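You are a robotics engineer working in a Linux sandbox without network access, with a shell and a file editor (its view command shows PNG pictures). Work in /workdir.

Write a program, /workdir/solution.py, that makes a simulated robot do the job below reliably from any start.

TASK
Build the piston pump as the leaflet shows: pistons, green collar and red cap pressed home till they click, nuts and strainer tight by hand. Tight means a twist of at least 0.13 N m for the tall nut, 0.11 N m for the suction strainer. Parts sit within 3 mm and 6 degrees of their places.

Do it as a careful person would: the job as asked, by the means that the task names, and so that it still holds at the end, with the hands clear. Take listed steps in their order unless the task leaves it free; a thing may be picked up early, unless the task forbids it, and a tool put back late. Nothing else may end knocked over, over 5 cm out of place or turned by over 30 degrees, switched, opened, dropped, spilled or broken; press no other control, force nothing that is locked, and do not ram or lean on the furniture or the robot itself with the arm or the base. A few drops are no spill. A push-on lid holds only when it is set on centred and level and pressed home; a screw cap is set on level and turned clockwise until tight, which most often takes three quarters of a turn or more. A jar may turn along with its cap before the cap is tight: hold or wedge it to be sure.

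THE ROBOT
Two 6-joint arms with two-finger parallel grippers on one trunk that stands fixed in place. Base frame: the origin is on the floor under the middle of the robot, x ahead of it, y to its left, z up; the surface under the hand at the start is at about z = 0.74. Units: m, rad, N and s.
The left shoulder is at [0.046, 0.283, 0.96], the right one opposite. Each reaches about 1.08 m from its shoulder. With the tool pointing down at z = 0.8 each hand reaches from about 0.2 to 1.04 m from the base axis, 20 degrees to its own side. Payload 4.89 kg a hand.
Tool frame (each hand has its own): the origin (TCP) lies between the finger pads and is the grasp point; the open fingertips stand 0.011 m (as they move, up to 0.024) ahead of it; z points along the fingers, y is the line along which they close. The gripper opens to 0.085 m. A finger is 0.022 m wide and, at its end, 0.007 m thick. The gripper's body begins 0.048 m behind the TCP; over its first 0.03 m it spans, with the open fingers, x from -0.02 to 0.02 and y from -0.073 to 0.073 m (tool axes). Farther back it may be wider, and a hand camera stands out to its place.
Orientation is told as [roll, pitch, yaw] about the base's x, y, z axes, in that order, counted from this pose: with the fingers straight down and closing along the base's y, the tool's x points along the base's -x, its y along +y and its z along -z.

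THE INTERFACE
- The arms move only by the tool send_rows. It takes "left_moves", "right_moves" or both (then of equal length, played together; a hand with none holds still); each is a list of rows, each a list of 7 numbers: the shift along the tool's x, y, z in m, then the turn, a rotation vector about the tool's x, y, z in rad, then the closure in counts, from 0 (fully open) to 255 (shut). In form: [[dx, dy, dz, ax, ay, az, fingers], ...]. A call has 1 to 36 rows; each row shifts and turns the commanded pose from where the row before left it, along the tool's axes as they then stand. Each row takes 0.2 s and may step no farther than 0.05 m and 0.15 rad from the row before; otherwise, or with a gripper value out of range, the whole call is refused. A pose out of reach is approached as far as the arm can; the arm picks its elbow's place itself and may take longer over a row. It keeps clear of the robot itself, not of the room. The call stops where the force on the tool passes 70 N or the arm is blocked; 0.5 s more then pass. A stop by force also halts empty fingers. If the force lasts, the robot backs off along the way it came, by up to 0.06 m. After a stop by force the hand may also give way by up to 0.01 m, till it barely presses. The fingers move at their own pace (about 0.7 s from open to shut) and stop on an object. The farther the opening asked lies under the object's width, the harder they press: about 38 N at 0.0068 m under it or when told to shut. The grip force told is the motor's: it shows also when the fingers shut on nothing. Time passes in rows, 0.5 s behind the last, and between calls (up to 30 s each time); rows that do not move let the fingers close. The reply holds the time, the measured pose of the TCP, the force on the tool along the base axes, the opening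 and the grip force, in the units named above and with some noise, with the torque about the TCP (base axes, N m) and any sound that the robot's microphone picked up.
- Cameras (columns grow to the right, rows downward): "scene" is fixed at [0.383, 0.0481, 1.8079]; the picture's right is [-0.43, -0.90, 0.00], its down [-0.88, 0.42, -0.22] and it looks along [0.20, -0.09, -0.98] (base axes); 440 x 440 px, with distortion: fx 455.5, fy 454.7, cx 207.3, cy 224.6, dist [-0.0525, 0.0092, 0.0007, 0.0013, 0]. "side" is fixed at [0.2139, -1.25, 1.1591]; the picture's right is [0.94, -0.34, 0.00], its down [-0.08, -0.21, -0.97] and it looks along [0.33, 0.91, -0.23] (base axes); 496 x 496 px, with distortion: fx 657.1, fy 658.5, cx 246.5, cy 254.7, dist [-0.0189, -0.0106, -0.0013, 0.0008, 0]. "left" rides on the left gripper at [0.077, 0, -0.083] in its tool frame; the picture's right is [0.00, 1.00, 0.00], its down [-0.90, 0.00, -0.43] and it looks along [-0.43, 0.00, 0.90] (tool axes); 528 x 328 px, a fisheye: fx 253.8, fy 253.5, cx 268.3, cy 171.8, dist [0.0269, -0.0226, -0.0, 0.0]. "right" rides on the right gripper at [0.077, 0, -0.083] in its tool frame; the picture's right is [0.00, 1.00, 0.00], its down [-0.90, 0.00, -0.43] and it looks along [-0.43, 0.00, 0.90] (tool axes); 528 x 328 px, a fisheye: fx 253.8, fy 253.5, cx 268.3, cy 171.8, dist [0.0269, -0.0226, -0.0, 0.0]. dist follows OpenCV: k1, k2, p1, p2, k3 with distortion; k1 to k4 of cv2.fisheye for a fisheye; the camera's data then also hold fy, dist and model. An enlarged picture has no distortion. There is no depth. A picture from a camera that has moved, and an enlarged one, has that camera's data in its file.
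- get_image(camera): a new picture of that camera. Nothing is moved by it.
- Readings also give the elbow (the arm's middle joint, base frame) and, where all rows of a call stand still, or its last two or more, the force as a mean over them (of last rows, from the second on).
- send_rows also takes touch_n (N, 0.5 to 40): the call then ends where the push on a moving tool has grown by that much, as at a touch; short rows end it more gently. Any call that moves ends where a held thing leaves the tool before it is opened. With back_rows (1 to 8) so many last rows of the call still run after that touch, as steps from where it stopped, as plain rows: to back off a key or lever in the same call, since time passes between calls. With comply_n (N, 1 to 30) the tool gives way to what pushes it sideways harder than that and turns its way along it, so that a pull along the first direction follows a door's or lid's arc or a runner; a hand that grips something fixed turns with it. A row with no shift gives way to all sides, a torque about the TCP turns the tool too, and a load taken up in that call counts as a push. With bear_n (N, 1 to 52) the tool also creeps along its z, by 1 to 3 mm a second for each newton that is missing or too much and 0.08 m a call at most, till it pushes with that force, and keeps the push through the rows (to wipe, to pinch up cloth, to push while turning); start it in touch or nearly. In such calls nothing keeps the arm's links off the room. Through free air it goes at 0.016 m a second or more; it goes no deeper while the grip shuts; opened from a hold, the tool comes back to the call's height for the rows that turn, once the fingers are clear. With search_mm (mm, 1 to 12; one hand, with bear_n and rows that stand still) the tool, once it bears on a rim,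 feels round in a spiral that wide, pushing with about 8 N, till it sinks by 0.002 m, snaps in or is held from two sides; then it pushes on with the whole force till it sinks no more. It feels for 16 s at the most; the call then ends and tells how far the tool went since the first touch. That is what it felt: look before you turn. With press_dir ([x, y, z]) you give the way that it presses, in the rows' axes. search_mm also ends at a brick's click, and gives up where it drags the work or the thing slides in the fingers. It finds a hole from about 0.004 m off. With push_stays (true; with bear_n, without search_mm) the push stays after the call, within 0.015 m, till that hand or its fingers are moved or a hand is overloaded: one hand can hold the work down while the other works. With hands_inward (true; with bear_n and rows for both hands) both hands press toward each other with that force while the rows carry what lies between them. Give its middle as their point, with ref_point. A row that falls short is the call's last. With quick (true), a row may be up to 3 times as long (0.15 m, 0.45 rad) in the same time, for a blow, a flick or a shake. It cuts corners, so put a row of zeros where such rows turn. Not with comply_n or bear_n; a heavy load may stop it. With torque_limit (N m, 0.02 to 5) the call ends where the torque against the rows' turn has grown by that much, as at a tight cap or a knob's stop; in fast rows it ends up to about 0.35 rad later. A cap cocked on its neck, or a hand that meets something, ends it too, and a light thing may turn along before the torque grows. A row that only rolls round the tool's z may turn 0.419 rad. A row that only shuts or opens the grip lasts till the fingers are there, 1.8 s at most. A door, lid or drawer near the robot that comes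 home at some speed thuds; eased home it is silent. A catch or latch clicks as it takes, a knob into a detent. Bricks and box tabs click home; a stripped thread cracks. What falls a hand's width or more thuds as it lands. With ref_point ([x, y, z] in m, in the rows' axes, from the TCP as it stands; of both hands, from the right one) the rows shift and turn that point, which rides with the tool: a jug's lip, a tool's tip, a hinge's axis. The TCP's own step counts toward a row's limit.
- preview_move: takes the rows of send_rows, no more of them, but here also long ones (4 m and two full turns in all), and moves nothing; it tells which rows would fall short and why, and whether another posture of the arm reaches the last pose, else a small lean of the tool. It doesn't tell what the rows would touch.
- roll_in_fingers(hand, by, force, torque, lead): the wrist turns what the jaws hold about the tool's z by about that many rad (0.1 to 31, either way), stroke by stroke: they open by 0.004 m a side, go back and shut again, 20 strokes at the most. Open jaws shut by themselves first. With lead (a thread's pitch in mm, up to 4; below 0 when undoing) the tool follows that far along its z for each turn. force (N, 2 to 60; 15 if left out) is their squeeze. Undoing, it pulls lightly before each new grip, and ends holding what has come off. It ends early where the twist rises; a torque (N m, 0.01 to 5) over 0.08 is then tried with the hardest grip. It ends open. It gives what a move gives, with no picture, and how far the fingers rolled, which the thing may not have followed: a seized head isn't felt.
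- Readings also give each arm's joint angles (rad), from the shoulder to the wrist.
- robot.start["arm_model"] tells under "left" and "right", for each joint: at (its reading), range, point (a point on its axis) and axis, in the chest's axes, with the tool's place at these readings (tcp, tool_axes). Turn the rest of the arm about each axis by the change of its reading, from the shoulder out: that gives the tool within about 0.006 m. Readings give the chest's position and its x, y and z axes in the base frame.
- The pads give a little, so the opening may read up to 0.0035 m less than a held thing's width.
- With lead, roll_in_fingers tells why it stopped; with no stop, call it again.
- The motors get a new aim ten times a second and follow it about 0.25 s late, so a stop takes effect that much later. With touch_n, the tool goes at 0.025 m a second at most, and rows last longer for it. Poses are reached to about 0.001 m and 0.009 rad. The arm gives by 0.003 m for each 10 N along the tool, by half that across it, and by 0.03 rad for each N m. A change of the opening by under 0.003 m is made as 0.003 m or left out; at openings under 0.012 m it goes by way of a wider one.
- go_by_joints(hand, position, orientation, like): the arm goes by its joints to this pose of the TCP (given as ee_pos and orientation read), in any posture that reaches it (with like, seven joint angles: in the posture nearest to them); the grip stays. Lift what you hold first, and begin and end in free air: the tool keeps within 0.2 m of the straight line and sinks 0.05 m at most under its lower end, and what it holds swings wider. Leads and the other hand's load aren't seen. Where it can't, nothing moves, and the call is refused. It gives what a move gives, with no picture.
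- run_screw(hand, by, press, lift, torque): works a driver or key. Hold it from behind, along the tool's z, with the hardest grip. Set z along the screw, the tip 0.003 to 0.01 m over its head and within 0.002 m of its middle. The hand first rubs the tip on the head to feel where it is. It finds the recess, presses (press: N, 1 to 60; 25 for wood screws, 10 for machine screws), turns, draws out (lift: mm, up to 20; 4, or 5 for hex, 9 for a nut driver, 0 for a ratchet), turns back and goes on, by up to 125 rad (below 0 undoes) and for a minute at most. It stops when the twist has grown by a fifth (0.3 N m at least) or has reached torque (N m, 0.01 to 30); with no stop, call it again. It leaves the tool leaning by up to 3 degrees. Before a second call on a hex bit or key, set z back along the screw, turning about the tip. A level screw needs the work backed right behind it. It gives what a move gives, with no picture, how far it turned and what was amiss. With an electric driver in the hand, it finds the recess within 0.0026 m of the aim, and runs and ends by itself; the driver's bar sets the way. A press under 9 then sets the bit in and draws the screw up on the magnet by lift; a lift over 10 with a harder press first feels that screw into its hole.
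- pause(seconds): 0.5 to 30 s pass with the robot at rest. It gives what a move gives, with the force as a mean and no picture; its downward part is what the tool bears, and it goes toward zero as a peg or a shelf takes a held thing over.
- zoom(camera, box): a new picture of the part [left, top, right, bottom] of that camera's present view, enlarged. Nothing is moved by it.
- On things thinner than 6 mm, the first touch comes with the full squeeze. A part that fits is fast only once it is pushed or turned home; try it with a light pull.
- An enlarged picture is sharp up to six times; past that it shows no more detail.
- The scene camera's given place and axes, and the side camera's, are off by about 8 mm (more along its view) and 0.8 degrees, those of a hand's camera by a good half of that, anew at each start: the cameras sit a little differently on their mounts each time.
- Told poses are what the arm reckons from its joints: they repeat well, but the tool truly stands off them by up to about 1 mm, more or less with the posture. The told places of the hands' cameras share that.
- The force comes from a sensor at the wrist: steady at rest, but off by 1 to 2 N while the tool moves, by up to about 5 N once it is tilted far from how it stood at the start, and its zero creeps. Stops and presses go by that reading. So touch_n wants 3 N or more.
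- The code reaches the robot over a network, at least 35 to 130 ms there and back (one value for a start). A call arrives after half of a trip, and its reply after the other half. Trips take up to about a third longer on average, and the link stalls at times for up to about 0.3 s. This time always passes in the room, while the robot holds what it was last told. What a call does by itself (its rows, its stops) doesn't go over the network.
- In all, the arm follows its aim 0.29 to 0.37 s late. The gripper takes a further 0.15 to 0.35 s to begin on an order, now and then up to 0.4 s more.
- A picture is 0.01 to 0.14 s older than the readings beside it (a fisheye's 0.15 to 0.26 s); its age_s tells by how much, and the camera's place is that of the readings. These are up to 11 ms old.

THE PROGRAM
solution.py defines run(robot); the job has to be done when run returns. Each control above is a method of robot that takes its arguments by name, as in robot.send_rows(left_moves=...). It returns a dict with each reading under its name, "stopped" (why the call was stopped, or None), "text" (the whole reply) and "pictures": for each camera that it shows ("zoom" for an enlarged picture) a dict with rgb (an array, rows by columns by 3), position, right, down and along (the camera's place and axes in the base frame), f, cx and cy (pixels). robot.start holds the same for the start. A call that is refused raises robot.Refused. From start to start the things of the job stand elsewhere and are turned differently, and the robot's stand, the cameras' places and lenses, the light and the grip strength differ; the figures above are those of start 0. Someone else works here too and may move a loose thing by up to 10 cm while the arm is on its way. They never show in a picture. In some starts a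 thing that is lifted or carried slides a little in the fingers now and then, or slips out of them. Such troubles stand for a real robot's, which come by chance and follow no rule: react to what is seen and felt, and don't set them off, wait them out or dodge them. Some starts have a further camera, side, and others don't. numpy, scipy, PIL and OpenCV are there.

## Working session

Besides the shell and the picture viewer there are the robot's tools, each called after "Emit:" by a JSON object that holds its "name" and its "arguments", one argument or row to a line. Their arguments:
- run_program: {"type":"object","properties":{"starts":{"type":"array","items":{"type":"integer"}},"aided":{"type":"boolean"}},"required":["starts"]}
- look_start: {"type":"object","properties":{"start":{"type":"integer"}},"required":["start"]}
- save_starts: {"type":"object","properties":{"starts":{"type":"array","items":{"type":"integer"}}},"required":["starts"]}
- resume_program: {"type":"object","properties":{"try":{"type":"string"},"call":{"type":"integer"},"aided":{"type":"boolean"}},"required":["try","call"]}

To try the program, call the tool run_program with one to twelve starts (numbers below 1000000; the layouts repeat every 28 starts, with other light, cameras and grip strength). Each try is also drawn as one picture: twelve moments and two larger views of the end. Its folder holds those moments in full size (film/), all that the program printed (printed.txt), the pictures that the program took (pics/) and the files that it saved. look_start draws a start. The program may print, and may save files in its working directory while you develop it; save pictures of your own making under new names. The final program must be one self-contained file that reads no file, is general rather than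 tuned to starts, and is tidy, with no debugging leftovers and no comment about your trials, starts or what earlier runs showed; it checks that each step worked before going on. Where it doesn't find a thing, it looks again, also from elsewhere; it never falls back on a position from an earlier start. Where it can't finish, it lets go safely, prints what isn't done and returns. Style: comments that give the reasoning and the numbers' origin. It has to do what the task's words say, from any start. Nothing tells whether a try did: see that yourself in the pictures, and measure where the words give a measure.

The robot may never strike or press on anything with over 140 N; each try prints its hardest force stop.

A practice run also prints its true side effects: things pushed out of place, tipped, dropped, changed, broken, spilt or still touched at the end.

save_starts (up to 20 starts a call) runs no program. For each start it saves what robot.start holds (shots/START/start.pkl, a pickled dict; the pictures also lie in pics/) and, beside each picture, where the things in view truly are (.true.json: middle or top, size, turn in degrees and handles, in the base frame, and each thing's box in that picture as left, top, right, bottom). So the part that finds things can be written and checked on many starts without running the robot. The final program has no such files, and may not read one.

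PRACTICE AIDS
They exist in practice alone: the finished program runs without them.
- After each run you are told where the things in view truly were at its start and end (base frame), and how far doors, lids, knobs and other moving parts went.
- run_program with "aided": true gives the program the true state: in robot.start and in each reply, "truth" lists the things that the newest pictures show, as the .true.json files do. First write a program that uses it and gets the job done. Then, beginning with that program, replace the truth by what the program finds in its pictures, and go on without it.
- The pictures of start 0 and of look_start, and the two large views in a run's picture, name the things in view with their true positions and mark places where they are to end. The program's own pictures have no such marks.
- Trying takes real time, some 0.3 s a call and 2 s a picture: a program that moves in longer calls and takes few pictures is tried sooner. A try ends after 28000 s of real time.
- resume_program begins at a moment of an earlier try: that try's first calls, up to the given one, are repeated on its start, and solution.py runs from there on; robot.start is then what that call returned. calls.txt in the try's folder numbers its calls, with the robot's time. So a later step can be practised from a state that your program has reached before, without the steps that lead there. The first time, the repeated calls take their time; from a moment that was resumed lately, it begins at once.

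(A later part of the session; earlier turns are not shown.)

```bash
cd /workdir && cat src/b_parts.py src/c_vision.py
```

```text
# --------------------------------------------------------------- the fixtures, and the pump's plan
# The housing's axes: origin on the bench under its middle, x towards the element of the leaflet's step 4.

DECK = 34.                                       # the housing's top, over the bench
SEAT = 27.                                       # the floor of the main bearing's seat
STUD_CIRCLE, STUD_TOP = 55., 99.
STUD_ANGLES = np.array([60, -60, 192]) * DEG     # uneven, so that the ring fits one way only
ELEMENT_ANGLES = np.array([0, 120, -120]) * DEG
DOWEL_CIRCLE, DOWEL_SPACING = 59.5, 17.


def housing_shape():
    shape = Shape(spacing=4.)
    shape.polygon(rectangle(-91, 91, -91, 91), 7.3, rounding=12).prism(rectangle(-91, 91, -91, 91), 0, 7.3)
    shape.prism(rectangle(-72, 72, -72, 72), 7, 15.2)
    for x, y in rectangle(-62, 62, -62, 62):
        shape.circle(4.1, 15.2, (x, y))
    shape.circle(70, DECK).drum([(71, 15), (71, DECK - 1), (70, DECK)], bore=21.2, outline=False)
    shape.circle(22.15, DECK).circle(11.15, SEAT - 0.7)
    for angle in STUD_ANGLES:
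        at = polar(STUD_CIRCLE, angle)[:2]
        shape.drum([(4.87, DECK + 8), (4.87, STUD_TOP - 18), (5, STUD_TOP)], at).circle(4.2, STUD_TOP, at)
    for angle in ELEMENT_ANGLES:
        for side in (-1, 1):
            at = apply(pose(yaw=angle), [DOWEL_CIRCLE, side * DOWEL_SPACING / 2, 0])[:2]
            shape.drum([(2.96, DECK + 2), (2.96, DECK + 15)], at).circle(2, DECK + 16, at)
    return shape


HOUSING = housing_shape()

# The leaflet is an A3 card that leans back by 30 degrees. Its axes: origin in the middle of its foot, x to the rear.
CARD_HALF, CARD_TOP, CARD_LEAN = 210., 257., np.tan(30 * DEG)
CARD = (Shape(8.).line((0, -CARD_HALF, 0), (0, CARD_HALF, 0))
        .line((0, -CARD_HALF, 0), (120 * CARD_LEAN, -CARD_HALF, 120)).line((0, CARD_HALF, 0), (120 * CARD_LEAN, CARD_HALF, 120)))


# ------------------------------------------------------------------------------ the loose parts
# A part's axes: origin in the middle of its foot, z up as it sits in the pump.

def loop(radius, z, count=12):
    return np.array([polar(radius, k * 2 * np.pi / count, z) for k in range(count)])


def crest(*stretches):
    """Points along the upper side of a part that lies with its x down; each stretch is (radius, from z, to z)."""
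    return np.array([polar(radius, np.pi + angle, z) for radius, z0, z1 in stretches
                     for angle in span(0.3, 0.3) for z in np.linspace(z0, z1, 6)])


def lying(height, dip=0., roll=0., period=2 * np.pi):
    """The rest of a part on its side, x down: its foot's middle so high, its top lower by so many degrees."""
    return pose((0, 0, height), pitch=(90 + dip) * DEG) @ pose(yaw=roll * DEG), period


def upside_down(height, period=0.):
    return pose((0, 0, height), pitch=np.pi), period


class Look:
    """What a part shows from above: edges, and patches, the (points, colours) that tell it from things of a
    like outline. Where flanks mirror the mat, only the share clarity of the usual edges shows."""

    def __init__(self, shape, patches, clarity=1.):
        self.shape, self.patches, self.clarity = shape, patches, clarity


class Kind:
    """A sort of part. period is the turn after which it looks the same (0 if it is round), reversible whether
    its ends are alike; paint lists its patches when it stands, side is its Look when it does not. rests lists
    the (pose, period) in which it may have been laid out, standing first if it does, and falls those it takes
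    only by mishap; from the first rest it is ready to be fitted."""

    def __init__(self, name, count, radius, height, shape, paint, period=0., reversible=False, side=None,
                 stands=True, rests=(), falls=(), clarity=1.):
        self.name, self.count, self.radius, self.height = name, count, radius, height
        self.shape, self.period, self.reversible = shape, period, reversible
        self.top = Look(shape, paint, clarity)
        self.side = side or self.top
        self.rests, self.falls = [(np.eye(4), period)] * stands + list(rests), list(falls)
        self.middle = np.array([0, 0, height / 2])
        self.colours = " ".join(colours for _, colours in self.top.patches[:1] + self.side.patches[:1])

    def look(self, frame):
        return self.side if tilt_of(frame) > 60 * DEG else self.top

    def quarter_turns(self, frame):
        """How many it takes from this attitude to the first rest."""
        tilt = min(tilt_of(frame), np.pi - tilt_of(frame)) if self.reversible else tilt_of(frame)
        return abs(tilt - tilt_of(self.rests[0][0])) / (90 * DEG)


def element_shape():
    """x points away from the pump's middle: the port is near the inner face, which has the bore."""
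    shape = Shape().prism(rectangle(-15.9, 15.9, -15, 15), 0, 25.2).prism(rectangle(-15.1, 15.1, -14.2, 14.2), 0, 26)
    shape.polygon(rectangle(-15.9, 15.9, -15, 15), 25.2, rounding=2.5)
    shape.polygon(rectangle(-15.1, 15.1, -14.2, 14.2), 26, rounding=2.5)
    shape.spacing = 1.
    shape.circle(6.2, 26, PORT).circle(5.2, 0, frame=pose(BORE, pitch=90 * DEG))
    for side in (-1, 1):
        shape.circle(3.6, 26, (DOWELS_AT, side * DOWEL_SPACING / 2)).circle(3.25, 25.6, (DOWELS_AT, side * DOWEL_SPACING / 2))
    return shape


def element_side():
    shape = element_shape()
    for side in (-1, 1):
        shape.circle(4.25, 0, (DOWELS_AT, side * DOWEL_SPACING / 2)).circle(3.25, 1, (DOWELS_AT, side * DOWEL_SPACING / 2))
    shape.spacing = 2.
    shape.polygon(rectangle(-15.9, 15.9, -15, 15), 0.8, rounding=2.5).polygon(rectangle(-15.1, 15.1, -14.2, 14.2), 0, rounding=2.5)
    for x, y in rectangle(-15.65, 15.65, -14.75, 14.75):
        shape.line((x, y, 1), (x, y, 25))
    return Look(shape, [(loop(8, 13), "grey dark")], 0.9)


def camshaft_shape():
    """x points to the cam's high side."""
    cam = (THROW, 0)
    shape = Shape(1.5).drum([(10, 0), (10, 22)], outline=False).drum([(15.5, 22), (15.5, 24)], cam).circle(15.5, 24, cam)
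    shape.drum([(12.3, 24), (12.3, 36.9), (11.1, 38.1)], cam).circle(11.1, 38.1, cam).circle(12.3, 36.9, cam)
    return shape.drum([(7, 38), (7, 62.8), (5.8, 64)]).circle(5.8, 64).circle(7, 62.8)


def camshaft_side():
    shape = camshaft_shape().drum([(10, 1), (10, 22)]).circle(10, 1.2).circle(15.5, 22, (THROW, 0)).circle(7, 41.5).circle(7, 42.6)
    return Look(shape, [(loop(4, z), "grey dark") for z in (11, 31, 53)], 0.7)


def camshaft_fall(roll):
    """It rests on the shaft's end and on the flange, whose rim lies off the axis as the cam does."""
    rim = 15.5 + THROW * np.cos(roll * DEG)
    dip = np.arctan((rim - 7) / 39)
    return lying(rim * np.cos(dip) + 24 * np.sin(dip), dip / DEG, roll)


def ring_shape():
    """x points to the brass nipple."""
    shape = Shape(4.).drum([(66, 0), (66, 12)], bore=27, outline=False).circle(65.6, 12).circle(27.2, 12)
    shape.spacing = 1.2                          # the small features alone tell how it is turned
    for angle in STUD_ANGLES:
        shape.circle(5.6, 12, polar(STUD_CIRCLE, angle))
    shape.drum([(5.9, 12), (5.9, 20), (4.7, NIPPLE[2])], NIPPLE[:2]).circle(4.7, NIPPLE[2], NIPPLE).circle(11, 12, NIPPLE)
    shape.drum([(10.5, 12), (10.5, 16.6), (6, 16.7), (6, 28), (4.8, OUTLET[2])], OUTLET[:2], outline=False)
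    return shape.circle(4.8, OUTLET[2], OUTLET)


def nut_shape():
    shape = Shape(1.).prism(hexagon(16.9), 0, 10.7).drum([(8.5, 0), (8.5, 10.7), (7.65, 12)], bore=5.5, outline=False)
    return shape.polygon(hexagon(15.3), 12, 1).polygon(hexagon(16.9), 10.7, 1).circle(5.8, 12).circle(5.35, 11)


def nut_side():
    shape = nut_shape().polygon(hexagon(16.9), 1.3, 1)
    for x, y in hexagon(16.9):
        shape.line((x, y, 2), (x, y, 10))
    return Look(shape, [(apply(pose(yaw=-30 * DEG), crest((8.45, 2.5, 9.5))), "grey dark")], 0.7)


def piston_body():
    """z runs from the head's face to the tip of the stem, of whose 8 mm only the middle 6.8 shine."""
    return Shape(0.8).drum([(7, 0), (7, 2.7), (6.3, 2.8), (6.3, 12), (3.4, 12.1), (3.4, 26)], outline=False).circle(7, 0)


def piston_shape():
    shape = piston_body().circle(3.15, 26).circle(4, 25.2).circle(5, 12)
    return shape.circle(6.4, 11.5).circle(6.5, 8.8).circle(6.5, 6.2)             # the spring's coils


def piston_side():
    shape = piston_body().arcs((7, 2.7), (6.5, 4), (6.5, 6.5), (6.5, 9), (6.5, 11.3), (4, 25.3)).flanks((3.4, 14, 24.5), (6.4, 1, 11))
    return Look(shape, [(crest((6.3, 4, 11)), "brass"), (crest((4, 16, 24)), "grey dark")], 0.65)


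def tube_shape():
    shape = Shape(1.).drum([(4, 0), (5, 1), (5, 8), (7.5, 8.01), (7.5, 22), (5, 22.01), (5, 29), (4, 30)])
    for radius, z in ((4, 0), (5, 3.2), (5, 4.8), (7.5, 8)):      # end, O-ring and shoulder; both ends are alike
        shape.circle(radius, z).circle(radius, 30 - z)
    return shape


def cap_shape():
    shape = Shape(0.8).circle(6.2, 0)            # the hole alone tells that it is upside down
    shape.spacing = 1.5
    return shape.drum([(10, 0), (10, 14), (9, 15)]).circle(10, 14).circle(10, 0)


def strainer_shape():
    """A fluted foot with the hole, the mesh, and the lid."""
    shape = Shape(0.8).circle(6.5, 0)
    shape.spacing = 2.
    shape.drum([(16.7, 0), (16.7, 12), (16.3, 12.1), (16.3, 33.8), (17, 33.9), (17, 36.8), (16.2, 37.5)])
    return shape.circle(17, 36.8).circle(17, 33.9).circle(16.3, 12).circle(16.7, 0)


def tray_shape():
    """Its three pegs stand along the side at -x."""
    shape = Shape(3.).polygon(rectangle(-75, 75, -73, 73), TRAY_TOP, rounding=3).prism(rectangle(-75, 75, -73, 73), 0, TRAY_TOP)
    for y in (-48, 0, 48):
        shape.circle(7.5, PEG_SHOULDER, (-52, y)).circle(4.2, PEG_TOP, (-52, y)).circle(5.2, TRAY_TOP, (48, y))
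    return shape.circle(10.3, TRAY_TOP, (-4, 42))


def bearing_shape(radius, height, edges):
    shape = Shape().drum([(radius, 0), (radius, height - 0.7), (edges[0], height)], bore=edges[-1], outline=False)
    for edge in edges:
        shape.circle(edge, height)
    return shape


PORT, BORE, DOWELS_AT = np.array([-6.9, 0, 26]), np.array([-15.9, 0, 14]), 8.6      # on an element
THROW = 2.                                       # the cam's middle lies this far off the shaft's
NIPPLE, OUTLET = np.array([47, 0, 21.1]), np.array([-27.8, 38.1, 29.1])      # their tops, on the ring
TRAY_TOP, PEG_SHOULDER, PEG_TOP, RACK_TOP = 16., 24., 30., 27.7
SLOTS = {y: pose((-20.2, y, 16.8), pitch=87 * DEG) for y in (-46, 0, 46)}    # in the rack; the pistons droop by 3 degrees

MAIN_BEARING = Kind("main bearing", 1, 21, 12, bearing_shape(21, 12, (20.2, 17.9, 12.3, 10)),
                    [(loop(15, 12), "dark"), (loop(19.1, 12), "grey")], reversible=True)
CAM_BEARING = Kind("cam bearing", 1, 19, 14, bearing_shape(19, 14, (18.5, 17.1, 13.8, 12.5)),
                   [(loop(15.4, 14), "orange brass")], reversible=True)      # from afar its thin seal looks paler
ELEMENT = Kind("pump element", 3, 21, 26, element_shape(), [(loop(11.5, 26)[[0, 3, 4, 8, 9]], "grey")], 2 * np.pi, side=element_side(),
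               falls=[upside_down(26, 2 * np.pi), *[lying(15 if roll % 180 else 15.9, roll=roll) for roll in range(0, 360, 90)]])
CAMSHAFT = Kind("camshaft", 1, 17.5, 64, camshaft_shape(), [(loop(3, 64), "grey")], 2 * np.pi, side=camshaft_side(),
                falls=[camshaft_fall(roll) for roll in range(0, 360, 45)])
COLLAR = Kind("green collar", 1, 17, 8,
              Shape(1.1).drum([(16.5, 0), (16.5, 8)], bore=7, outline=False)
              .circle(16.5, 8, flutes=20, depth=0.03).circle(7.3, 7.2, flutes=20, depth=0.03), [(loop(12, 8), "green")], 18 * DEG, True)
TUBE = Kind("transfer tube", 3, 7.5, 30, tube_shape(), [(loop(4, 15), "brass")], reversible=True, rests=[lying(7.5, period=np.pi)],
            side=Look(tube_shape(), [(crest(stretch), "brass") for stretch in ((7.5, 9, 21), (5, 1, 7), (5, 23, 29))], 0.65))
RING = Kind("collector ring", 1, 66, 29, ring_shape(), [(loop(32, 12), "grey")], 2 * np.pi)
NUT = Kind("tall nut", 3, 10, 12, nut_shape(), [(loop(6.8, 12), "grey")], 60 * DEG, True, nut_side(), falls=[lying(8.45, roll=30)],
           rests=[(pose((0, 0, PEG_SHOULDER - TRAY_TOP)), 60 * DEG)]
           + [(pose((0, 0, 5), pitch=35 * DEG) @ pose(yaw=turn), 2 * np.pi) for turn in (0, 30 * DEG)])
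CAP = Kind("red cap", 1, 10, 15, cap_shape(), [(loop(5, 15), "red")], falls=[lying(10), upside_down(15)],
           side=Look(cap_shape().circle(10, 12.5).circle(9, 15.7), [(loop(4, 7.5), "red")], 0.8))
STRAINER = Kind("suction strainer", 1, 17, 37.5, strainer_shape(), [(loop(10, 37.5), "dark")], falls=[lying(16.7), upside_down(37.5)],
                side=Look(strainer_shape(), [(loop(10, 19), "dark grey"), (loop(5, 5), "dark")], 0.8), clarity=0.88)
PISTON = Kind("sprung piston", 3, 7, 26, piston_shape(), [(loop(5.7, 11), "brass"), (loop(1.5, 26), "grey dark")], side=piston_side(),
              stands=False, rests=[lying(7, 1)], falls=[(np.eye(4), 0.)], clarity=0.7)
BAR = rectangle(-8, 8, -68.2, 68.2)              # the rack's x runs into its holes
RACK = Kind("piston rack", 1, 70, RACK_TOP, Shape(3.).prism(BAR, 0, RACK_TOP).polygon(BAR, RACK_TOP),
            [(np.array([(0, y, RACK_TOP) for y in span(60, 10)]), "blue")], np.pi)
TRAY = Kind("nuts' tray", 1, 75, TRAY_TOP, tray_shape(), [(loop(35, TRAY_TOP), "blue")], 2 * np.pi)
KINDS = [TRAY, RACK, MAIN_BEARING, ELEMENT, PISTON, CAMSHAFT, CAM_BEARING, COLLAR, TUBE, RING, NUT, CAP, STRAINER]

# --------------------------------------------------------------------------------------- vision

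def camera_of(picture):
    frame = pose(np.array(picture["position"]) * 1000)
    frame[:3, :3] = Rotation.from_matrix(np.array([picture["right"], picture["down"], picture["along"]]).T).as_matrix()
    return frame


class View:
    """An enlarged (so undistorted) picture of a hand camera."""

    def __init__(self, picture, hand_pose, opening, mount_error, white, housing):
        self.rgb = picture["rgb"].astype(np.float32)
        self.smooth = cv2.GaussianBlur(self.rgb, (0, 0), 0.8)
        self.f, self.centre = picture["f"], np.array([picture["cx"], picture["cy"]])
        self.told = camera_of(picture)
        self.hand_pose, self.white, self.housing = hand_pose, white, housing
        self.fingers = [(finger_shape(opening), hand_pose)]
        self.fields = {}
        self.correct(mount_error)

    def correct(self, mount_error):
        self.camera = self.told @ mount_error
        self.eye = origin(self.camera)

    def project(self, points):
        q = (points - self.eye) @ self.camera[:3, :3]
        return self.centre + self.f * q[..., :2] / np.maximum(q[..., 2:], 1)

    def project_edges(self, points, tangents):
        """The edges' pixels and their normals in the picture."""
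        pixels = self.project(points)
        along = self.project(points + 0.1 * tangents) - pixels
        return pixels, np.c_[along[:, 1], -along[:, 0]] / np.linalg.norm(along, axis=1)[:, None]

    def holds(self, points, margin=4):
        pixels = self.project(points)
        return ((pixels > margin) & (pixels < np.array(self.rgb.shape[1::-1]) - 1 - margin)).all(axis=-1)

    def on_level(self, pixels, z):
        """The points at height z that these pixels show."""
        rays = np.append((pixels - self.centre) / self.f, np.ones_like(pixels[..., :1]), axis=-1) @ self.camera[:3, :3].T
        return self.eye + rays * (z - self.eye[2]) / rays[..., 2:]

    def pixel_size(self, point):
        return length(point - self.eye) / self.f

    @property
    def scale(self):
        """The size of a pixel on the bench, in the picture's middle."""
        return self.pixel_size(self.on_level(np.array(self.rgb.shape[1::-1]) / 2, self.housing[2, 3]))

    def colours(self, points):
        """White-balanced colours at these points; NaN outside the picture."""
        pixels = self.project(points).astype(np.float32).reshape(-1, points.shape[-2], 2)
        found = cv2.remap(self.smooth, pixels, None, cv2.INTER_LINEAR, borderValue=(np.nan,) * 3)
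        return found.reshape(points.shape) / self.white

    def tint(self, colours):
        """1 where the picture has one of these colours, else 0."""
        if "names" not in self.fields:
            self.fields["names"] = colour_names(self.smooth / self.white)
        if colours not in self.fields:
            self.fields[colours] = np.isin(self.fields["names"], colours.split()).astype(np.float32)
        return self.fields[colours]

    def sample(self, field, points, shifts):
        """A field's values at the points: one row for each of the shifts that they are moved by."""
        base = ((points - self.eye) @ self.camera[:3, :3]).astype(np.float32)
        moves = (shifts @ self.camera[:3, :3]).astype(np.float32)
        f, cx, cy, rows = *np.float32([self.f, *self.centre]), []
        for first in range(0, len(moves), 4000):
            x, y, z = (moves[first:first + 4000, k, None] + base[:, k] for k in range(3))
            rows.append(cv2.remap(field, x / z * f + cx, y / z * f + cy, cv2.INTER_LINEAR).reshape(len(x), -1))
        return np.vstack(rows)

    def painted(self, frame, patches, shifts=np.zeros((1, 3))):
        """For each shift, the share of a part's telling points that have their colour."""
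        return np.min([self.sample(self.tint(colours), apply(frame, points), shifts).mean(axis=1) for points, colours in patches], axis=0)

    def field(self, blur):
        """Edge direction at each pixel as (cos, sin) of twice its angle, of length 1 at a clear edge and
        0 in smooth shading. It depends neither on the brightness nor on which side is the brighter."""
        blur = max(round(blur * 4) / 4, 0.5)
        if blur not in self.fields:
            image = cv2.GaussianBlur(self.rgb, (0, 0), max(0.7, 0.6 * blur))
            gx, gy = (cv2.Sobel(image, cv2.CV_32F, *d, scale=1 / 8) for d in ((1, 0), (0, 1)))
            xx, yy, xy = ((a * b).sum(axis=2) for a, b in ((gx, gx), (gy, gy), (gx, gy)))
            faint = (8 / max(1.3, blur)) ** 2            # a step of some 15 grey levels counts half
            field = np.dstack([xx - yy, 2 * xy]) / (xx + yy + faint)[..., None]
            self.fields[blur] = cv2.GaussianBlur(field, (0, 0), 0.4 * blur)
        return self.fields[blur]

    def edges_near(self, points, tangents, reach):
        """For each model edge, the picture's clearest edge within reach pixels across it: its pixel, the
        normal, and a weight that is 0 where there is none."""
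        pixels, normals = self.project_edges(points, tangents)
        steps = span(reach + 1, 0.5)
        across = pixels[:, None] + normals[:, None] * steps[:, None]
        along = normals[:, None, ::-1] * [-1, 1]
        profile = sum(cv2.remap(self.smooth, (across + k * along).astype(np.float32), None, cv2.INTER_CUBIC,
                                borderMode=cv2.BORDER_REPLICATE) for k in (-1, 0, 1)) / 3
        slope = np.linalg.norm(profile[:, 2:] - profile[:, :-2], axis=2)
        before, peak, after, steps = slope[:, :-2], slope[:, 1:-1], slope[:, 2:], steps[2:-2]
        merit = np.where((peak >= before) & (peak > after), np.sqrt(peak) * np.exp(-(steps / reach) ** 2), 0)
        best = np.arange(len(points)), merit.argmax(axis=1)
        a, b, c = before[best], peak[best], after[best]
        offset = steps[best[1]] + np.clip(0.25 * (a - c) / np.minimum(a - 2 * b + c, -1e-6), -0.25, 0.25)
        return pixels + normals * offset[:, None], normals, (merit[best] > 0) * np.clip((b - 3) / 12, 0, 1)


def edge_scores(view, shape, frame, shifts, step, others=(), most=120):
    """How well the picture shows the shape at a frame, moved by each of the shifts (step apart): 1 if it shows
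    every edge. Also returns how many of the shape's points can be seen."""
    points, tangents = shape.seen(frame, view, others)
    if len(points) < 12:
        return np.zeros(len(shifts)), 0
    some = np.linspace(0, len(points) - 1, min(most, len(points))).astype(int)
    placed = apply(frame, points[some])
    _, n = view.project_edges(placed, tangents[some] @ frame[:3, :3].T)
    wanted = np.c_[n[:, 0] ** 2 - n[:, 1] ** 2, 2 * n[:, 0] * n[:, 1]].astype(np.float32).ravel()
    return view.sample(view.field(step / view.pixel_size(origin(frame))), placed, shifts) @ wanted / len(some), len(points)


def scan(view, shape, frames, shifts, step, others=(), patches=(), most=120):
    """For each frame the (score, pose) of the best shift, best first; the patches' colours count too."""
    results = []
    for frame in frames:
        scores, _ = edge_scores(view, shape, frame, shifts, step, others, most)
        if patches:
            scores *= np.minimum(view.painted(frame, patches, shifts) / 0.7, 1)
        results.append((float(scores.max()), shifted(frame, shifts[scores.argmax()])))
    return sorted(results, key=lambda result: -result[0])


def agreement(view, shape, frame, others=()):
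    """The score and the count of points for this one pose."""
    scores, count = edge_scores(view, shape, frame, np.zeros((1, 3)), 1.5 * view.pixel_size(origin(frame)), others)
    return float(scores[0]), count


def adjust(views, shape, place, leeway, reaches, others=()):
    """Least squares on the edges. place(x, view) gives the shape's pose for the unknowns x (and may
    correct the view); leeway is how far each unknown is expected from 0, in its own unit. Returns x and
    the share of the model's edges that the pictures show within a pixel."""
    leeway = np.maximum(leeway, 1e-5)
    x = np.zeros(len(leeway))
    for reach in reaches:
        matches = []
        for view in views:
            frame = place(x, view)
            points, tangents = shape.seen(frame, view, others)
            if len(points):
                matches.append((view, points, *view.edges_near(apply(frame, points), tangents @ frame[:3, :3].T, reach)))
        if not matches:
            return x, 0.

        def misfit(trial):
            return np.concatenate([((view.project(apply(place(trial, view), points)) - pixels) * normals).sum(axis=1)
                                   for view, points, pixels, normals, _ in matches])
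        clear = np.concatenate([match[4] for match in matches])
        error = misfit(x)
        slopes = np.array([misfit(x + 1e-3 * unit) - error for unit in np.diag(leeway)]).T / 1e-3
        step = np.zeros(len(x))
        for _ in range(6):
            weight = clear / (1 + ((error + slopes @ step) / (0.35 * reach)) ** 2) ** 2
            # Neighbouring edge points err together, so that about 25 of them count as one measurement.
            normal = slopes.T @ (slopes * weight[:, None]) + 25 * np.eye(len(x))
            step = -np.linalg.solve(normal, slopes.T @ (weight * error) + 25 * x / leeway)
        x = x + step * leeway
    return x, float(np.mean((np.abs(misfit(x)) < 1) & (clear > 0.15)))


def refine(view, shape, frame, leeway, pivot=(0, 0, 0), others=()):
    """Fits one thing in one view. leeway is for shifts along and turns about the base's axes; the turns
    are about the pivot, a point of the thing. Returns the share of edges found, and the pose."""
    about = pose(apply(frame, pivot))
    rest = inverse(about) @ frame
    start = float(np.clip(0.7 / view.pixel_size(origin(frame)), 2, 5))
    x, share = adjust([view], shape, lambda x, _: about @ nudge(x) @ rest, leeway,
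                      (start, start, (start + 2) / 2, 2, 2, 2), others)
    return share, about @ nudge(x) @ rest
```

```bash
cd /workdir && cat src/h_fetch.py src/i_job.py
```

```text
# ------------------------------------------------------------------------------- fetching a part

class Fetcher(Bench):
    def placing(self, hand, step, grip):
        """The hand's pose that puts the part, so held, in its place."""
        place, turn = hand.housing @ step.place, yaw_of(grip.frame)
        if step.torque:                          # with the wrist wound back for a first stroke
            place = pose(origin(place), hand.WOUND - 10 * DEG - hand.twist(pose(origin(place))) - turn)
        elif step.yaw is not None:
            place = pose(origin(place), yaw_of(hand.housing) + step.yaw - turn)
        return place @ grip.frame

    def picks(self, thing, holds):
        """Of these holds, the ways to pick a part up as (strain, hand, grip), the easiest first."""
        obstacles = self.around(thing.middle, without=thing.rack or thing)
        ways = [(self.strain(hand, thing.frame @ grip.frame, grip.width + 2 * self.GAP, obstacles)
                 + (hand is not self.active) + grip.fault, hand, grip) for hand in self.hands for grip in holds]
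        return sorted([way for way in ways if way[0] < np.inf], key=lambda way: way[0])

    def direct(self, thing, step):
        """The easiest (strain, hand, grip) that takes the part straight to its place, or None."""
        ways = [(strain + self.strain(hand, shifted(self.placing(hand, step, grip), UP * step.entry)) + 10 * abs(grip.frame[1, 2]), hand, grip)
                for strain, hand, grip in self.picks(thing, ready_grips(thing))]
        return min([way for way in ways if way[0] < np.inf], key=lambda way: way[0], default=None)

    def solid_around(self, thing):
        """A test of which points lie in the bench or in one of this thing's neighbours."""
        near = [(shape, inverse(where)) for shape, where in self.solids(self.housing, thing.rack or thing)
                if length(origin(where) - thing.middle) < 180]
        return lambda points: sum(shape.contains(apply(into, points)) for shape, into in near) + (points[..., 2] < self.housing[2, 3]) > 0

    def relays(self, thing):
        """The ways to pick a part up in order to put it down again: (quarter turns then left, hand, grip), best first."""
        picks = self.picks(thing, any_grips(thing, self.solid_around(thing)))
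        return sorted([(round(thing.kind.quarter_turns(grip.attitude())), hand, grip) for _, hand, grip in picks], key=lambda way: way[0])

    def rests_for(self, hand, grip, near, without=None):
        """Poses on the free mat in which the hand can put the part down, the nearest first."""
        room, attitude = cKDTree(self.obstacles(without)[:, :2]).query(self.bare[:, :2])[0], grip.attitude()
        spots = self.bare[room > grip.kind.radius + 30, :2]
        for spot in sorted(spots, key=lambda spot: length(spot - near[:2])):
            rests = [pose((*spot, hand.housing[2, 3]), turn) @ attitude for turn in span(np.pi, 30 * DEG)[1:]]
            rest = min(rests, key=lambda rest: self.strain(hand, rest @ grip.frame))
            if self.strain(hand, rest @ grip.frame) < np.inf:
                if self.strain(hand, rest @ grip.frame, grip.width + 7, self.around(origin(rest), without)) < np.inf:
                    yield rest

    def plan(self, thing, step):
        """The hand and grip to pick a part with, and where to put it down first if it cannot go straight to its
        place: because it lies askew or on something, or is out of reach of the hand that gets to the pump."""
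        way = thing.level is not None and self.direct(thing, step)
        if way:
            return *way[1:], None
        relays = self.relays(thing)
        for left in (0, 1, 2):
            for _, hand, grip in [way for way in relays if way[0] == left][:6]:
                for rest in islice(self.rests_for(hand, grip, thing.middle, thing), 12 if left else None):
                    moved = Thing(thing.kind, rest)
                    if any(way[0] < left for way in self.relays(moved)) if left else self.direct(moved, step):
                        return hand, grip, rest
        # Out into the open, however it comes to lie there. On the flat, dragging does better than a poor hold.
        for short in () if thing.kind is RING or thing.rack else (0, 3, 6, 9, 12) if thing.level is None else (0,):
            for _, hand, grip in self.picks(thing, snatches(thing, self.solid_around(thing), short))[:20]:
                for rest in self.rests_for(hand, grip, thing.middle, thing):
                    return hand, grip, rest
        return None, None, None

    def grasp(self, hand, thing, grip):
        """Lowers the open fingers round a part and closes them."""
        kind, pick = thing.kind, thing.frame @ grip.frame
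        before = pick @ pose(UP * grip.rise())
        hand.open_to(grip.width + 2 * self.GAP)
        self.travel(hand, before)
        hand.settle(before)
        self.loose, self.vain = [other for other in self.loose if other is not thing], []
        if kind is not PISTON and thing.level is not None:        # of these too much may now be hidden
            view = hand.look(thing.middle, max(85, 2.6 * kind.radius))
            look = kind.look(thing.frame)
            scores, count = edge_scores(view, look.shape, thing.frame, grid(1.4, 0.7), 0.7)
            if count and scores.max() < 0.3 * look.clarity:
                raise Trouble(f"the {kind.name} is no longer where it was")
        if hand.feel(pick, step=3) > 1.5:
            tips = [(0, side * (hand.opening / 2 + 4), -tip_depth(hand.opening)) for side in (-1, 1)]
            self.snags = np.vstack([self.snags, apply(hand.pose, tips)])
            raise Trouble(f"the fingers met something on their way to the {kind.name}")
        # The hand has arrived a little off, which counts except across the pads: they centre the part.
        miss = inverse(pick) @ hand.pose
        hand.load = Grip(kind, grip.width, grip.frame @ shifted(miss, (0, -miss[1, 3], 0)))
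        slot = {y for y in self.slots if thing.rack and np.allclose(thing.rack.frame @ SLOTS[y], thing.frame)}
        self.slots -= slot
        hand.open_to(0)
        if slot:
            if hand.feel(shifted(hand.aim, -17 * thing.frame[:3, 2]), touch=10, step=3) > 3:
                hand.let_go()
                self.slots |= slot
                raise Trouble("the piston did not come out of the rack")
            hand.clear = hand.aim

    def put_down(self, hand, rest):
        kind, goal = hand.load.kind, rest @ hand.load.frame
        self.travel(hand, shifted(goal, UP * 20))
        hand.feel(shifted(goal, -UP * 10), step=3)
        self.loose.append(Thing(kind, rest))
        hand.let_go()

    def drag(self, thing):
        """Draws a part that leaves the fingers no room out into the open, the shut fingertips lightly on its top."""
        self.snags = np.zeros((0, 3))
        points, obstacles = thing.outline, self.around(thing.middle, without=thing)
        top = points[points[:, 2] > points[:, 2].max() - 1].mean(axis=0) + UP * tip_depth(0)
        walls, mat = cKDTree(obstacles[obstacles[:, 2] > points[:, 2].min() + 2, :2]), cKDTree(self.bare[:, :2])

        def openness(way):
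            gaps = [walls.query((points + way * share)[:, :2])[0].min() for share in (0.2, 0.5, 1, 1.5)]
            return np.minimum(gaps, 25).sum() - mat.query((thing.middle + way)[:2])[0] / 5
        for way in sorted(loop(25, 0, 24), key=openness)[:11:-1]:
            starts = [pose(top + way * share, yaw) for share in (0.1, 0.25) for yaw in span(90 * DEG, 15 * DEG)]
            strain, hand, start = min([(sum(self.strain(hand, shifted(start, way * share), 0, obstacles) for share in (0, 0.5, 1)), hand, start)
                                       for hand in self.hands for start in starts], key=lambda choice: choice[0])
            if strain < np.inf and not thing.rack:
                break
        else:
            raise Trouble(f"the fingers have no way to get at the {thing.kind.name}")
        self.use(hand)
        hand.open_to(0)
        self.travel(hand, shifted(start, UP * 6))
        self.loose.remove(thing)
        hand.feel(shifted(start, -UP * 4), touch=3, step=0.8)
        hand.feel(shifted(hand.aim, -UP * 1.5), touch=15)         # which presses with some 5 N
        hand.feel(shifted(hand.aim, way), touch=15, step=2)
        hand.move(shifted(hand.aim, UP * 30))
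        self.search(thing.kind, thing.middle + way)

    def fetch(self, step):
        """Finds a part for this step and picks it up; returns the hand that holds it."""
        kind, seen, searches = step.kind, None, 0
        for _ in range(20):
            while not self.known(kind) and searches < 2:
                self.vain, searches = [], searches + 1
                self.search(kind, origin(self.active.pose))
            if not self.known(kind):
                break
            # A stray is taken first, for it may be in the way.
            thing = max(self.known(kind), key=lambda thing: (thing.level is None, thing.quality > LIKELY, -(self.direct(thing, step) or [99])[0]))
            hand, grip, rest = self.plan(thing, step)
            looker, target = hand or self.nearest_hand(pose(thing.middle)), thing.rack or thing
            if seen != (looker, target) and thing.level is not None:      # a hand goes by its own camera
                seen = looker, target
                if not self.inspect(looker, target, yaw_of(thing.frame @ grip.frame) if grip else 0):
                    self.search(kind, thing.middle)
            elif hand is None:
                self.drag(thing)
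            else:
                self.use(hand)
                self.grasp(hand, thing, grip)
                if rest is None:
                    return hand
                self.put_down(hand, rest)
                seen = None
        raise Hopeless(f"no {kind.name} was found")

# ------------------------------------------------------------------------------------ the assembly

class Job(Fetcher):
    PITCH = 1.5 / (2 * np.pi)                    # of the threads, in mm a radian
    STROKE = 300 * DEG                           # five flats of a nut, and within the wrist's range
    SEATED = 0.3                                 # N m: more than a part takes while it still turns

    def __init__(self, robot):
        super().__init__(robot)
        # Besides a step that fails and a call that is refused: a fit that breaks down on a poor picture.
        self.mishaps = Trouble, robot.Refused, ValueError, cv2.error
        self.steps = leaflet()
        self.screwed = {}                        # for each step on a thread: hand, grip, flats' yaw, turn so far

    # ---- putting in

    def measure(self, hand):
        """Looks whether the part still sits in the fingers as it was picked, and corrects the grip if not."""
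        grip, kind = hand.load, hand.load.kind
        view = hand.look(apply(hand.pose @ inverse(grip.frame), kind.middle), max(2.6 * kind.radius, 1.4 * kind.height, 50) + 12)
        held = slid(view, kind, inverse(grip.frame))
        if held is not None:
            grip.frame = inverse(held)

    def insert(self, hand, step):
        """Carries the part to its guide and slides it in. Returns how far it stayed short of its place."""
        way = hand.housing[:3, :3] @ step.way
        # The cam bearing has to pass over the shaft's end before it gets to the cam.
        start = -way * (step.entry + 3 + 26 * (step.kind is CAM_BEARING))
        self.travel(hand, shifted(self.placing(hand, step, hand.load), start + UP * (25 if step.kind is PISTON else 5)))
        # A spiral search twirls the camshaft in its bearing, so there it comes only after straight tries: on
        # the spot, and a chamfer's width to each side.
        straight = [0, *loop(1.3, 0, 4)] * (step.kind in (CAMSHAFT, CAM_BEARING, COLLAR))
        for attempt, aside in enumerate([*straight, 0, 0, 0]):
            if step.kind is not PISTON:          # of which the fingers show too little
                self.measure(hand)
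            goal = shifted(self.placing(hand, step, hand.load), aside)
            hand.settle(shifted(goal, start))
            for touch in (7, 10):                # a part that is 1 mm off pushes back with 7 N till its chamfer takes it in
                proud = hand.feel(shifted(goal, -way * step.drop), touch) + step.drop
                on_rim = not step.torque and abs(proud - step.entry) < 2.5
                if not on_rim:
                    break
            if on_rim and attempt >= len(straight):
                hand.grope(way)
                proud = (origin(goal) - origin(hand.pose)) @ way
            if step.torque and proud < step.entry and self.start_thread(hand, step):
                return proud
            if not step.torque and proud < step.entry - 2.5:
                return proud
            hand.move(shifted(goal, start))
        raise Trouble(f"the {step.kind.name} does not go into its place")

    def tamping(self, hand, step):
        """The hand's pose when its fingertips bear on a part that is home."""
        place = hand.housing @ step.place
        if step.kind is PISTON:                  # with the side of the shut fingers, leaning clear of the studs
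            return place @ pose(pitch=-90 * DEG) @ pose((-9.5, 0, -5), 0, -5 * DEG) @ pose(UP * tip_depth(0))
        high = step.top + tip_depth(step.straddle) + 1            # the tips touch 1 mm before their measured depth
        return pose(apply(place, UP * high), yaw_of(hand.aim) * (step.kind is not RING))

    def tamp(self, hand, step, proud, force):
        """Pushes a part home with the fingertips, for friction alone bears less than a click takes. Returns
        how far they then feel it short of its place."""
        home, way = self.tamping(hand, step), hand.housing[:3, :3] @ step.way
        before = shifted(home, -way * (max(proud, 0) + 4))
        hand.move(shifted(before, UP * 18 * (step.kind is PISTON)))
        hand.open_to(step.straddle)
        if step.kind is PISTON and hand.feel(before, step=3) > 3:
            raise Trouble("the fingers found no room behind the piston")
        beyond = 3 + force / 2                   # the arm gives by up to half a millimetre a newton
        proud = hand.feel(shifted(home, way * beyond), touch=force) - beyond
        hand.move(before)
        return proud

    def seat(self, hand, step, proud):
        """It is home if it is felt at its depth, and, where it is to click, has been heard to."""
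        for harder in (0, 8):
            proud = self.tamp(hand, step, proud, step.force + harder)
            if -4.5 < proud < 2 and (not step.click or "snap" in hand.sounds or harder):
                return
        raise Trouble(f"the {step.kind.name} is {proud:.0f} mm short of its place")

    # ---- screwing on

    def start_thread(self, hand, step):
        """Gives the part a first stroke about its own axis, lightly pressed on. Returns whether it then
        stands a light pull."""
        axis, first = hand.housing @ step.place, shifted(hand.aim, -UP * 1.2)
        turns = np.linspace(0, self.STROKE - 12 * DEG, 7)[1:]
        before = hand.twist(hand.pose)
        hand.send([row for turn in turns for row in
                   hand.rows_to(axis @ pose(-UP * self.PITCH * turn, -turn) @ inverse(axis) @ first, 2)], torque_limit=0.15)
        turned = before - hand.twist(hand.pose)
        if hand.feel(shifted(hand.aim, UP * 7), touch=6) < 3:
            return False
        low = hand.pose[2, 3] - axis[2, 3] + self.PITCH * turned
        self.screwed[step] = Thread(hand, hand.load, yaw_of(hand.pose), low, turned)
        hand.load = None
        return True

    def wound_back(self, step):
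        """The pose in which the hand takes the part by its flats with the wrist wound far back."""
        thread = self.screwed[step]
        hand = thread.hand
        frame = pose(apply(hand.housing @ step.place, UP * (thread.height - self.PITCH * thread.turned)), thread.yaw)
        return frame @ pose(yaw=(hand.WOUND - hand.twist(frame)) // (60 * DEG) * 60 * DEG)

    def stroke(self, step, angle, pace, **options):
        thread = self.screwed[step]
        turned = thread.hand.turn(min(angle, thread.hand.twist(thread.hand.aim) + thread.hand.WOUND), pace, **options)
        thread.turned, thread.yaw = thread.turned + turned, yaw_of(thread.hand.pose)
        return turned

    def regrip(self, step, opening):
        """Opens, winds back, and closes to this opening."""
        thread = self.screwed[step]
        hand, goal = thread.hand, self.wound_back(step)
        hand.send(hand.finger_rows(thread.grip.width + 9) + hand.spin_rows(hand.twist(goal) - hand.twist(hand.aim))
                  + hand.rows_to(goal, 5) + [hand.row()] + hand.finger_rows(opening))

    def run_down(self, step):
        """Spins the part down with a light grip, to just short of its seat: the ring rests on three tubes
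        between the studs, and would tip under one nut that is down before the others."""
        thread, stalls = self.screwed[step], 0
        while thread.turned < step.run - 1.8 and stalls < 3:
            self.regrip(step, thread.grip.width - 3)
            stalls += self.stroke(step, min(self.STROKE, step.run - 1.5 - thread.turned), 0.41, torque_limit=0.15) < 0.7
        if thread.turned < step.run - 7:
            thread.hand.unscrew()
            thread.hand.load = self.screwed.pop(step).grip
            raise Trouble(f"the {step.kind.name} binds on its thread")
        self.leave(step)

    def leave(self, step):
        thread = self.screwed[step]
        thread.hand.load = thread.grip
        thread.hand.let_go()

    def tighten(self, step):
        """Turns the part with the hardest grip till it stops at its seat. Returns how far it went.
        Over the last 30 degrees the twist builds up to about 0.2 N m; at the seat it jumps."""
        thread = self.screwed[step]
        hand, before = thread.hand, thread.turned
        self.use(hand)
        hand.open_to(thread.grip.width + 9)
        self.travel(hand, shifted(self.wound_back(step), UP * thread.grip.rise()))
        if hand.feel(self.wound_back(step), step=3) > 1.5:
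            raise Trouble(f"the fingers met something on their way to the {step.kind.name}")
        slack = hand.torque
        hand.open_to(0)
        for _ in range(12):
            for _ in range(20):                  # in small steps, since the reading is steady only at rest
                self.stroke(step, 2 * DEG, 1)
                # A nut that stands still may pry a weak grip open first. The sensor is good to 0.04 N m.
                pried = hand.opening > thread.grip.width + 1.2
                if hand.torque - slack > (step.torque + 0.08 if pried else self.SEATED):
                    self.leave(step)
                    return thread.turned - before
                if hand.torque - slack < 0.1 and thread.turned - before > 0.1:
                    break
            if hand.twist(hand.aim) < 0.5 - hand.WOUND:
                self.regrip(step, 0)
            self.stroke(step, 2, 0.03, torque_limit=0.1)
        self.leave(step)
        raise Trouble(f"the {step.kind.name} does not get tight")

    def tighten_all(self, steps):
        """In rounds, since the ring rocks: till none of them turns any more."""
        for _ in range(5):
            if max([self.tighten(step) for step in steps]) < 0.2 or len(steps) == 1:
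                return
        raise Trouble(f"the {steps[0].kind.name}s do not stay tight")

    # ---- the steps, and what to do when one goes wrong

    def fit(self, step):
        if step not in self.screwed:
            hand = self.fetch(step)
            hand.sounds = ""
            proud = self.insert(hand, step)
            if not step.torque:
                hand.let_go()
                return self.seat(hand, step, proud)
            self.run_down(step)
        alike = [other for other in self.screwed if other.kind is step.kind]
        if len(alike) == step.kind.count:
            self.tighten_all(alike[::-1])

    def clear_hand(self):
        """Backs the hand in use out of where it is, and puts down what it may still hold."""
        hand = self.active
        grip, hand.load = hand.load, None
        if grip:
            hand.send([hand.row()] * 3)          # empty fingers now shut
            hand.load = Grip(grip.kind, hand.opening, grip.frame) if hand.opening > 3 else None
        if hand.clear is not None and length(origin(hand.clear) - origin(hand.pose)) < 70:
            hand.move(hand.clear)
        if hand.load:
            for rest in self.rests_for(hand, hand.load, origin(hand.pose)):
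                return self.put_down(hand, rest)

    def on_its_guide(self, hand, step):
        """How far a part that has been left in its place is seen short of it; None if it is not there."""
        view = self.oversee(hand)
        kind, place, way = step.kind, hand.housing @ step.place, hand.housing[:3, :3] @ step.way
        others = self.solids(hand.housing)
        turns = np.arange(0, kind.period, 6 * DEG) if step.yaw is not None and kind.period else [0]
        shifts = np.vstack([grid(1, 0.5) - way * proud for proud in np.arange(-2, step.entry + 1)])
        results = scan(view, kind.look(place).shape, [place @ pose(yaw=turn) for turn in turns], shifts, 0.6, others)
        found = weightiest(fits_of(view, kind, results[:2], [0.3, 0.3, 2, 0.02, 0.02, 0.05], others))
        return (origin(place) - origin(found.frame)) @ way if found and found.quality > LIKELY else None

    def recover(self, step):
        """Takes stock after a mishap. Returns whether the step could be finished as things were left."""
        hand, where = self.active, origin(self.active.pose)
        self.clear_hand()
        if step in self.screwed or step.kind not in self.missing():
            return False
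        if length((where - origin(self.housing))[:2]) < 90 and not step.torque:
            proud = self.on_its_guide(hand, step)
            if proud is not None:
                hand.open_to(step.straddle)
                self.travel(hand, shifted(self.tamping(hand, step), UP * (proud + 30)))
                self.seat(hand, step, proud)
                return True
        self.search(step.kind, where)
        return False

    def persist(self, action, mend):
        for attempt in range(10):
            try:
                return attempt and mend() or action()
            except self.mishaps as trouble:
                print(f"Attempt {attempt + 1}: {trouble}.")
                last = trouble
        raise Hopeless(str(last))

    def review(self):
        """Notes where the pump now stands and what it looks like."""
        self.oversee(self.active)
        self.album[0, 0] = self.overlook((0, 0), self.active)

    def steps_left(self):
        return [step for step in self.steps if step not in self.fitted]

    def build(self):
        self.persist(self.calibrate, self.clear_hand)
        self.persist(self.take_stock, self.clear_hand)
        for step in self.steps_left():
            self.persist(lambda: self.fit(step), lambda: self.recover(step))
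            self.fitted.append(step)
            self.persist(self.review, self.clear_hand)

    def set_down(self):
        """What could not be taken to the free mat is lowered till it touches, and left there."""
        hand = self.active
        if hand.load:
            hand.feel(shifted(hand.aim, -UP * 300), step=3)
            hand.let_go()

    def withdraw(self):
        for hand in sorted(self.hands, key=lambda hand: hand is not self.active):
            self.rest(hand)


class Thread:
    """A part on its thread: the hand and grip that turn it, the yaw of its flats, how high over its place
    the hand held it when it caught, and how far it has been turned since."""

    def __init__(self, hand, grip, yaw, height, turned):
        self.hand, self.grip, self.yaw, self.height, self.turned = hand, grip, yaw, height, turned


def run(robot):
    job = Job(robot)
    for part in (job.build, job.clear_hand, job.set_down, job.withdraw):
        try:
            part()
        except (Hopeless, *job.mishaps) as trouble:
            print(f"Given up: {trouble}.")
    left = [step.kind.name for step in job.steps_left()]
    print("Not done: " + ", ".join(left) + "." if left else "The pump is built.")
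```

```bash
cd /workdir && cat runs/057_start533/printed.txt | head -50; sed -n 295,345p runs/057_start533/calls.txt | cut -c1-220; cat t52.py t53.py t54.py
```

```text
Attempt 1: the main bearing is no longer where it was.
Attempt 1: the cam bearing is not in the fingers as it should be.
Attempt 2: the cam bearing is not in the fingers as it should be.
Attempt 3: the cam bearing is not in the fingers as it should be.
Attempt 4: the fingers met something on their way to the cam bearing.
Attempt 5: the fingers met something on their way to the cam bearing.
Attempt 6: the fingers met something on their way to the cam bearing.
Attempt 7: the fingers met something on their way to the cam bearing.
Attempt 8: the fingers met something on their way to the cam bearing.
Attempt 9: the cam bearing is not in the fingers as it should be.
Attempt 10: the fingers met something on their way to the cam bearing.
Given up: the fingers met something on their way to the cam bearing.
Not done: cam bearing, green collar, transfer tube, transfer tube, transfer tube, collector ring, tall nut, tall nut, tall nut, red cap, suction strainer.
295 526.2 s send_rows
296 527.8 s send_rows
297 530.1 s send_rows
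298 531.0 s send_rows
299 537.6 s send_rows
300 539.6 s send_rows
301 540.8 s pause
302 540.9 s zoom
303 543.0 s send_rows
304 544.2 s pause
305 544.3 s zoom
306 547.2 s send_rows
307 548.4 s pause
308 548.5 s zoom
309 550.4 s send_rows
310 551.8 s send_rows
311 552.7 s send_rows
312 553.9 s pause
313 554.0 s zoom
314 555.8 s send_rows
315 557.2 s send_rows
316 559.3 s send_rows
317 560.7 s send_rows
318 561.9 s send_rows
319 563.8 s send_rows
320 565.0 s pause
321 565.1 s zoom
322 567.3 s send_rows
323 568.5 s pause
324 568.6 s zoom
325 570.1 s send_rows
326 571.2 s pause
327 571.4 s zoom
328 574.1 s send_rows
329 575.2 s pause
330 575.4 s zoom
331 579.2 s send_rows
332 580.3 s pause
333 580.5 s zoom
334 587.1 s send_rows
335 588.2 s pause
336 588.4 s zoom
337 599.4 s send_rows
338 600.5 s pause
339 600.7 s zoom
340 602.6 s send_rows
341 603.8 s pause
342 603.9 s zoom
343 607.7 s send_rows
344 608.9 s pause
345 609.0 s zoom
from dev import *
import json,sys
def zooms(r):
    fs=sorted(glob.glob(f'runs/{r}/pics/*_zoom.png'),key=lambda f:int(f.split('/')[-1].split('_')[0]))
    cs=[int(l.split()[0]) for l in open(f'runs/{r}/calls.txt') if l.strip().endswith('zoom')]
    assert len(fs)==len(cs),(len(fs),len(cs))
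    return [(c,f,json.load(open(f[:-3]+'json'))) for c,f in zip(cs,fs)]
if __name__=='__main__':
    r=sys.argv[1]; Z=zooms(r); last=Z[-2][2]
    O=[(c,f,d) for c,f,d in Z if length(np.subtract(d['position'],last['position']))<.008 and length(np.subtract(d['along'],last['along']))<.03 and c>60]
    print([c for c,_,_ in O]); ims=[]
    for c,f,d in O[7:13]:
        im=cv2.imread(f); h=im.shape[0]; im=cv2.resize(im[int(h*.33):int(h*.73),int(h*.3):int(h*.7)],(420,420),interpolation=cv2.INTER_CUBIC); cv2.putText(im,str(c),(5,22),0,.7,(0,255,255),2); ims.append(im)
    cv2.imwrite(f'v/t52_{r[-3:]}.png',np.vstack([np.hstack(ims[:3]),np.hstack(ims[3:])]))
from t52 import *
TR={'045_start120':(585,-65,-88,-88),'045_start126':(535,-15,-90,-90),'045_start127':(635,-115,-88,-88),'045_start100':(685,-66,-91,-91),'046_start101':(535,-166,-78,-78),'046_start104':(685,-15,-88,-74),
'046_start110':(635,-115,-90,-90),'046_start200':(585,-65,-88,-88),'046_start301':(685,-15,-92,-92),'046_start402':(585,-215,-86,-86)}
S=leaflet()
for r,(x,y,t1,t2) in TR.items():
    Z=zooms(r); last=Z[-2][2]
    O=[(c,f,d) for c,f,d in Z if length(np.subtract(d['position'],last['position']))<.012 and length(np.subtract(d['along'],last['along']))<.03 and c>60]
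    out=[]; ims=[]
    if len(O)!=19: print(r,len(O),[c for c,_,_ in O])
    for k in (7,8,9,10,11):
        c,f,d=O[k+len(O)-19] if r not in('046_start110',) else O[k]
        d=dict(d,rgb=cv2.imread(f)[...,::-1]); H=pose((x,y,740))
        v=View(d,pose((0,0,5000)),85,np.eye(4),np.ones(3),H)
        oth=lambda H,n:[(s.kind.shape,H@s.place) for s in S[:n]]
        H=scan(v,HOUSING,[shifted(H,UP*z)@pose(yaw=a*DEG) for z in span(9,3) for a in span(2,1)],grid(9,1),1,oth(H,k+1),most=250)[0][1]
        for _ in range(2): sh,H=refine(v,HOUSING,H,[3,3,3,.02,.02,.02],others=oth(H,k+1))
        O_=[(HOUSING,H),*oth(H,k+1)]
        if k==7:
            P=H@S[7].place; sh,F=refine(v,CAMSHAFT.shape,P,[.5,.5,.3,.01,.01,.3],others=O_[:8]); out.append(f'cam {yaw_of(F)/DEG-t1:5.1f} ({sh:.2f}) |')
        else:
            sb,B=refine(v,CAM_BEARING.shape,H@S[8].place,[.7,.7,0,0,0,0],others=[o for o in O_ if o[0] is not CAM_BEARING.shape])
            ss,Sh=refine(v,Shape(.8).drum([(7,46),(7,62.8),(5.8,64)]).circle(5.8,64).circle(7,62.8),H@S[7].place,[.7,.7,0,0,0,0])
            t=t1 if k==8 else t2
            dv=origin(B)-origin(Sh); dh=origin(B)-origin(H)
            s=f'{np.arctan2(dv[1],dv[0])/DEG-t:5.1f}/{np.arctan2(dh[1],dh[0])/DEG-t:5.1f}'
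            if k>8:
                P=H@S[9].place; C=scan(v,COLLAR.shape,[P@pose(yaw=a*DEG) for a in range(0,18,2)],grid(1,.5),.5)[0][1]
                sc,C=refine(v,COLLAR.shape,C,[.7,.7,0,0,0,.1],others=[o for o in O_ if o[0] is not COLLAR.shape]); dc=origin(B)-origin(C); s+=f'/{np.arctan2(dc[1],dc[0])/DEG-t:5.1f}'
            out.append(s+' |')
    print(r,t1,t2,*out)
from t52 import *
r=sys.argv[1]; a,b=int(sys.argv[2]),int(sys.argv[3]); Z=[z for z in zooms(r) if a<=z[0]<=b]; print(len(Z)); ims=[]
for c,f,d in Z[:30]:
    im=cv2.resize(cv2.imread(f),(300,300),interpolation=cv2.INTER_AREA); cv2.putText(im,str(c),(5,22),0,.7,(0,255,255),2); ims.append(im)
while len(ims)%6: ims.append(ims[0]*0)
cv2.imwrite('v/t54.png',np.vstack([np.hstack(ims[i:i+6]) for i in range(0,len(ims),6)]))
```

```bash
cd /workdir && python3 endview.py 057_start504 057_start562 057_start591 057_start621 057_start650 057_start679 057_start709 057_start739 057_start834; cat endview.py
```

```text
import sys,glob,cv2,numpy as np
ims=[]
for r in sys.argv[1:]:
    fs=sorted(glob.glob(f'runs/{r}/pics/*_zoom.png'),key=lambda f:int(f.split('/')[-1].split('_')[0]))
    im=cv2.resize(cv2.imread(fs[-2]),(560,560),interpolation=cv2.INTER_CUBIC); cv2.putText(im,r,(5,22),0,.7,(0,255,255),2); ims.append(im)
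while len(ims)%2: ims.append(ims[0]*0)
cv2.imwrite('v/end.png',np.vstack([np.hstack(ims[i:i+2]) for i in range(0,len(ims),2)]))
```

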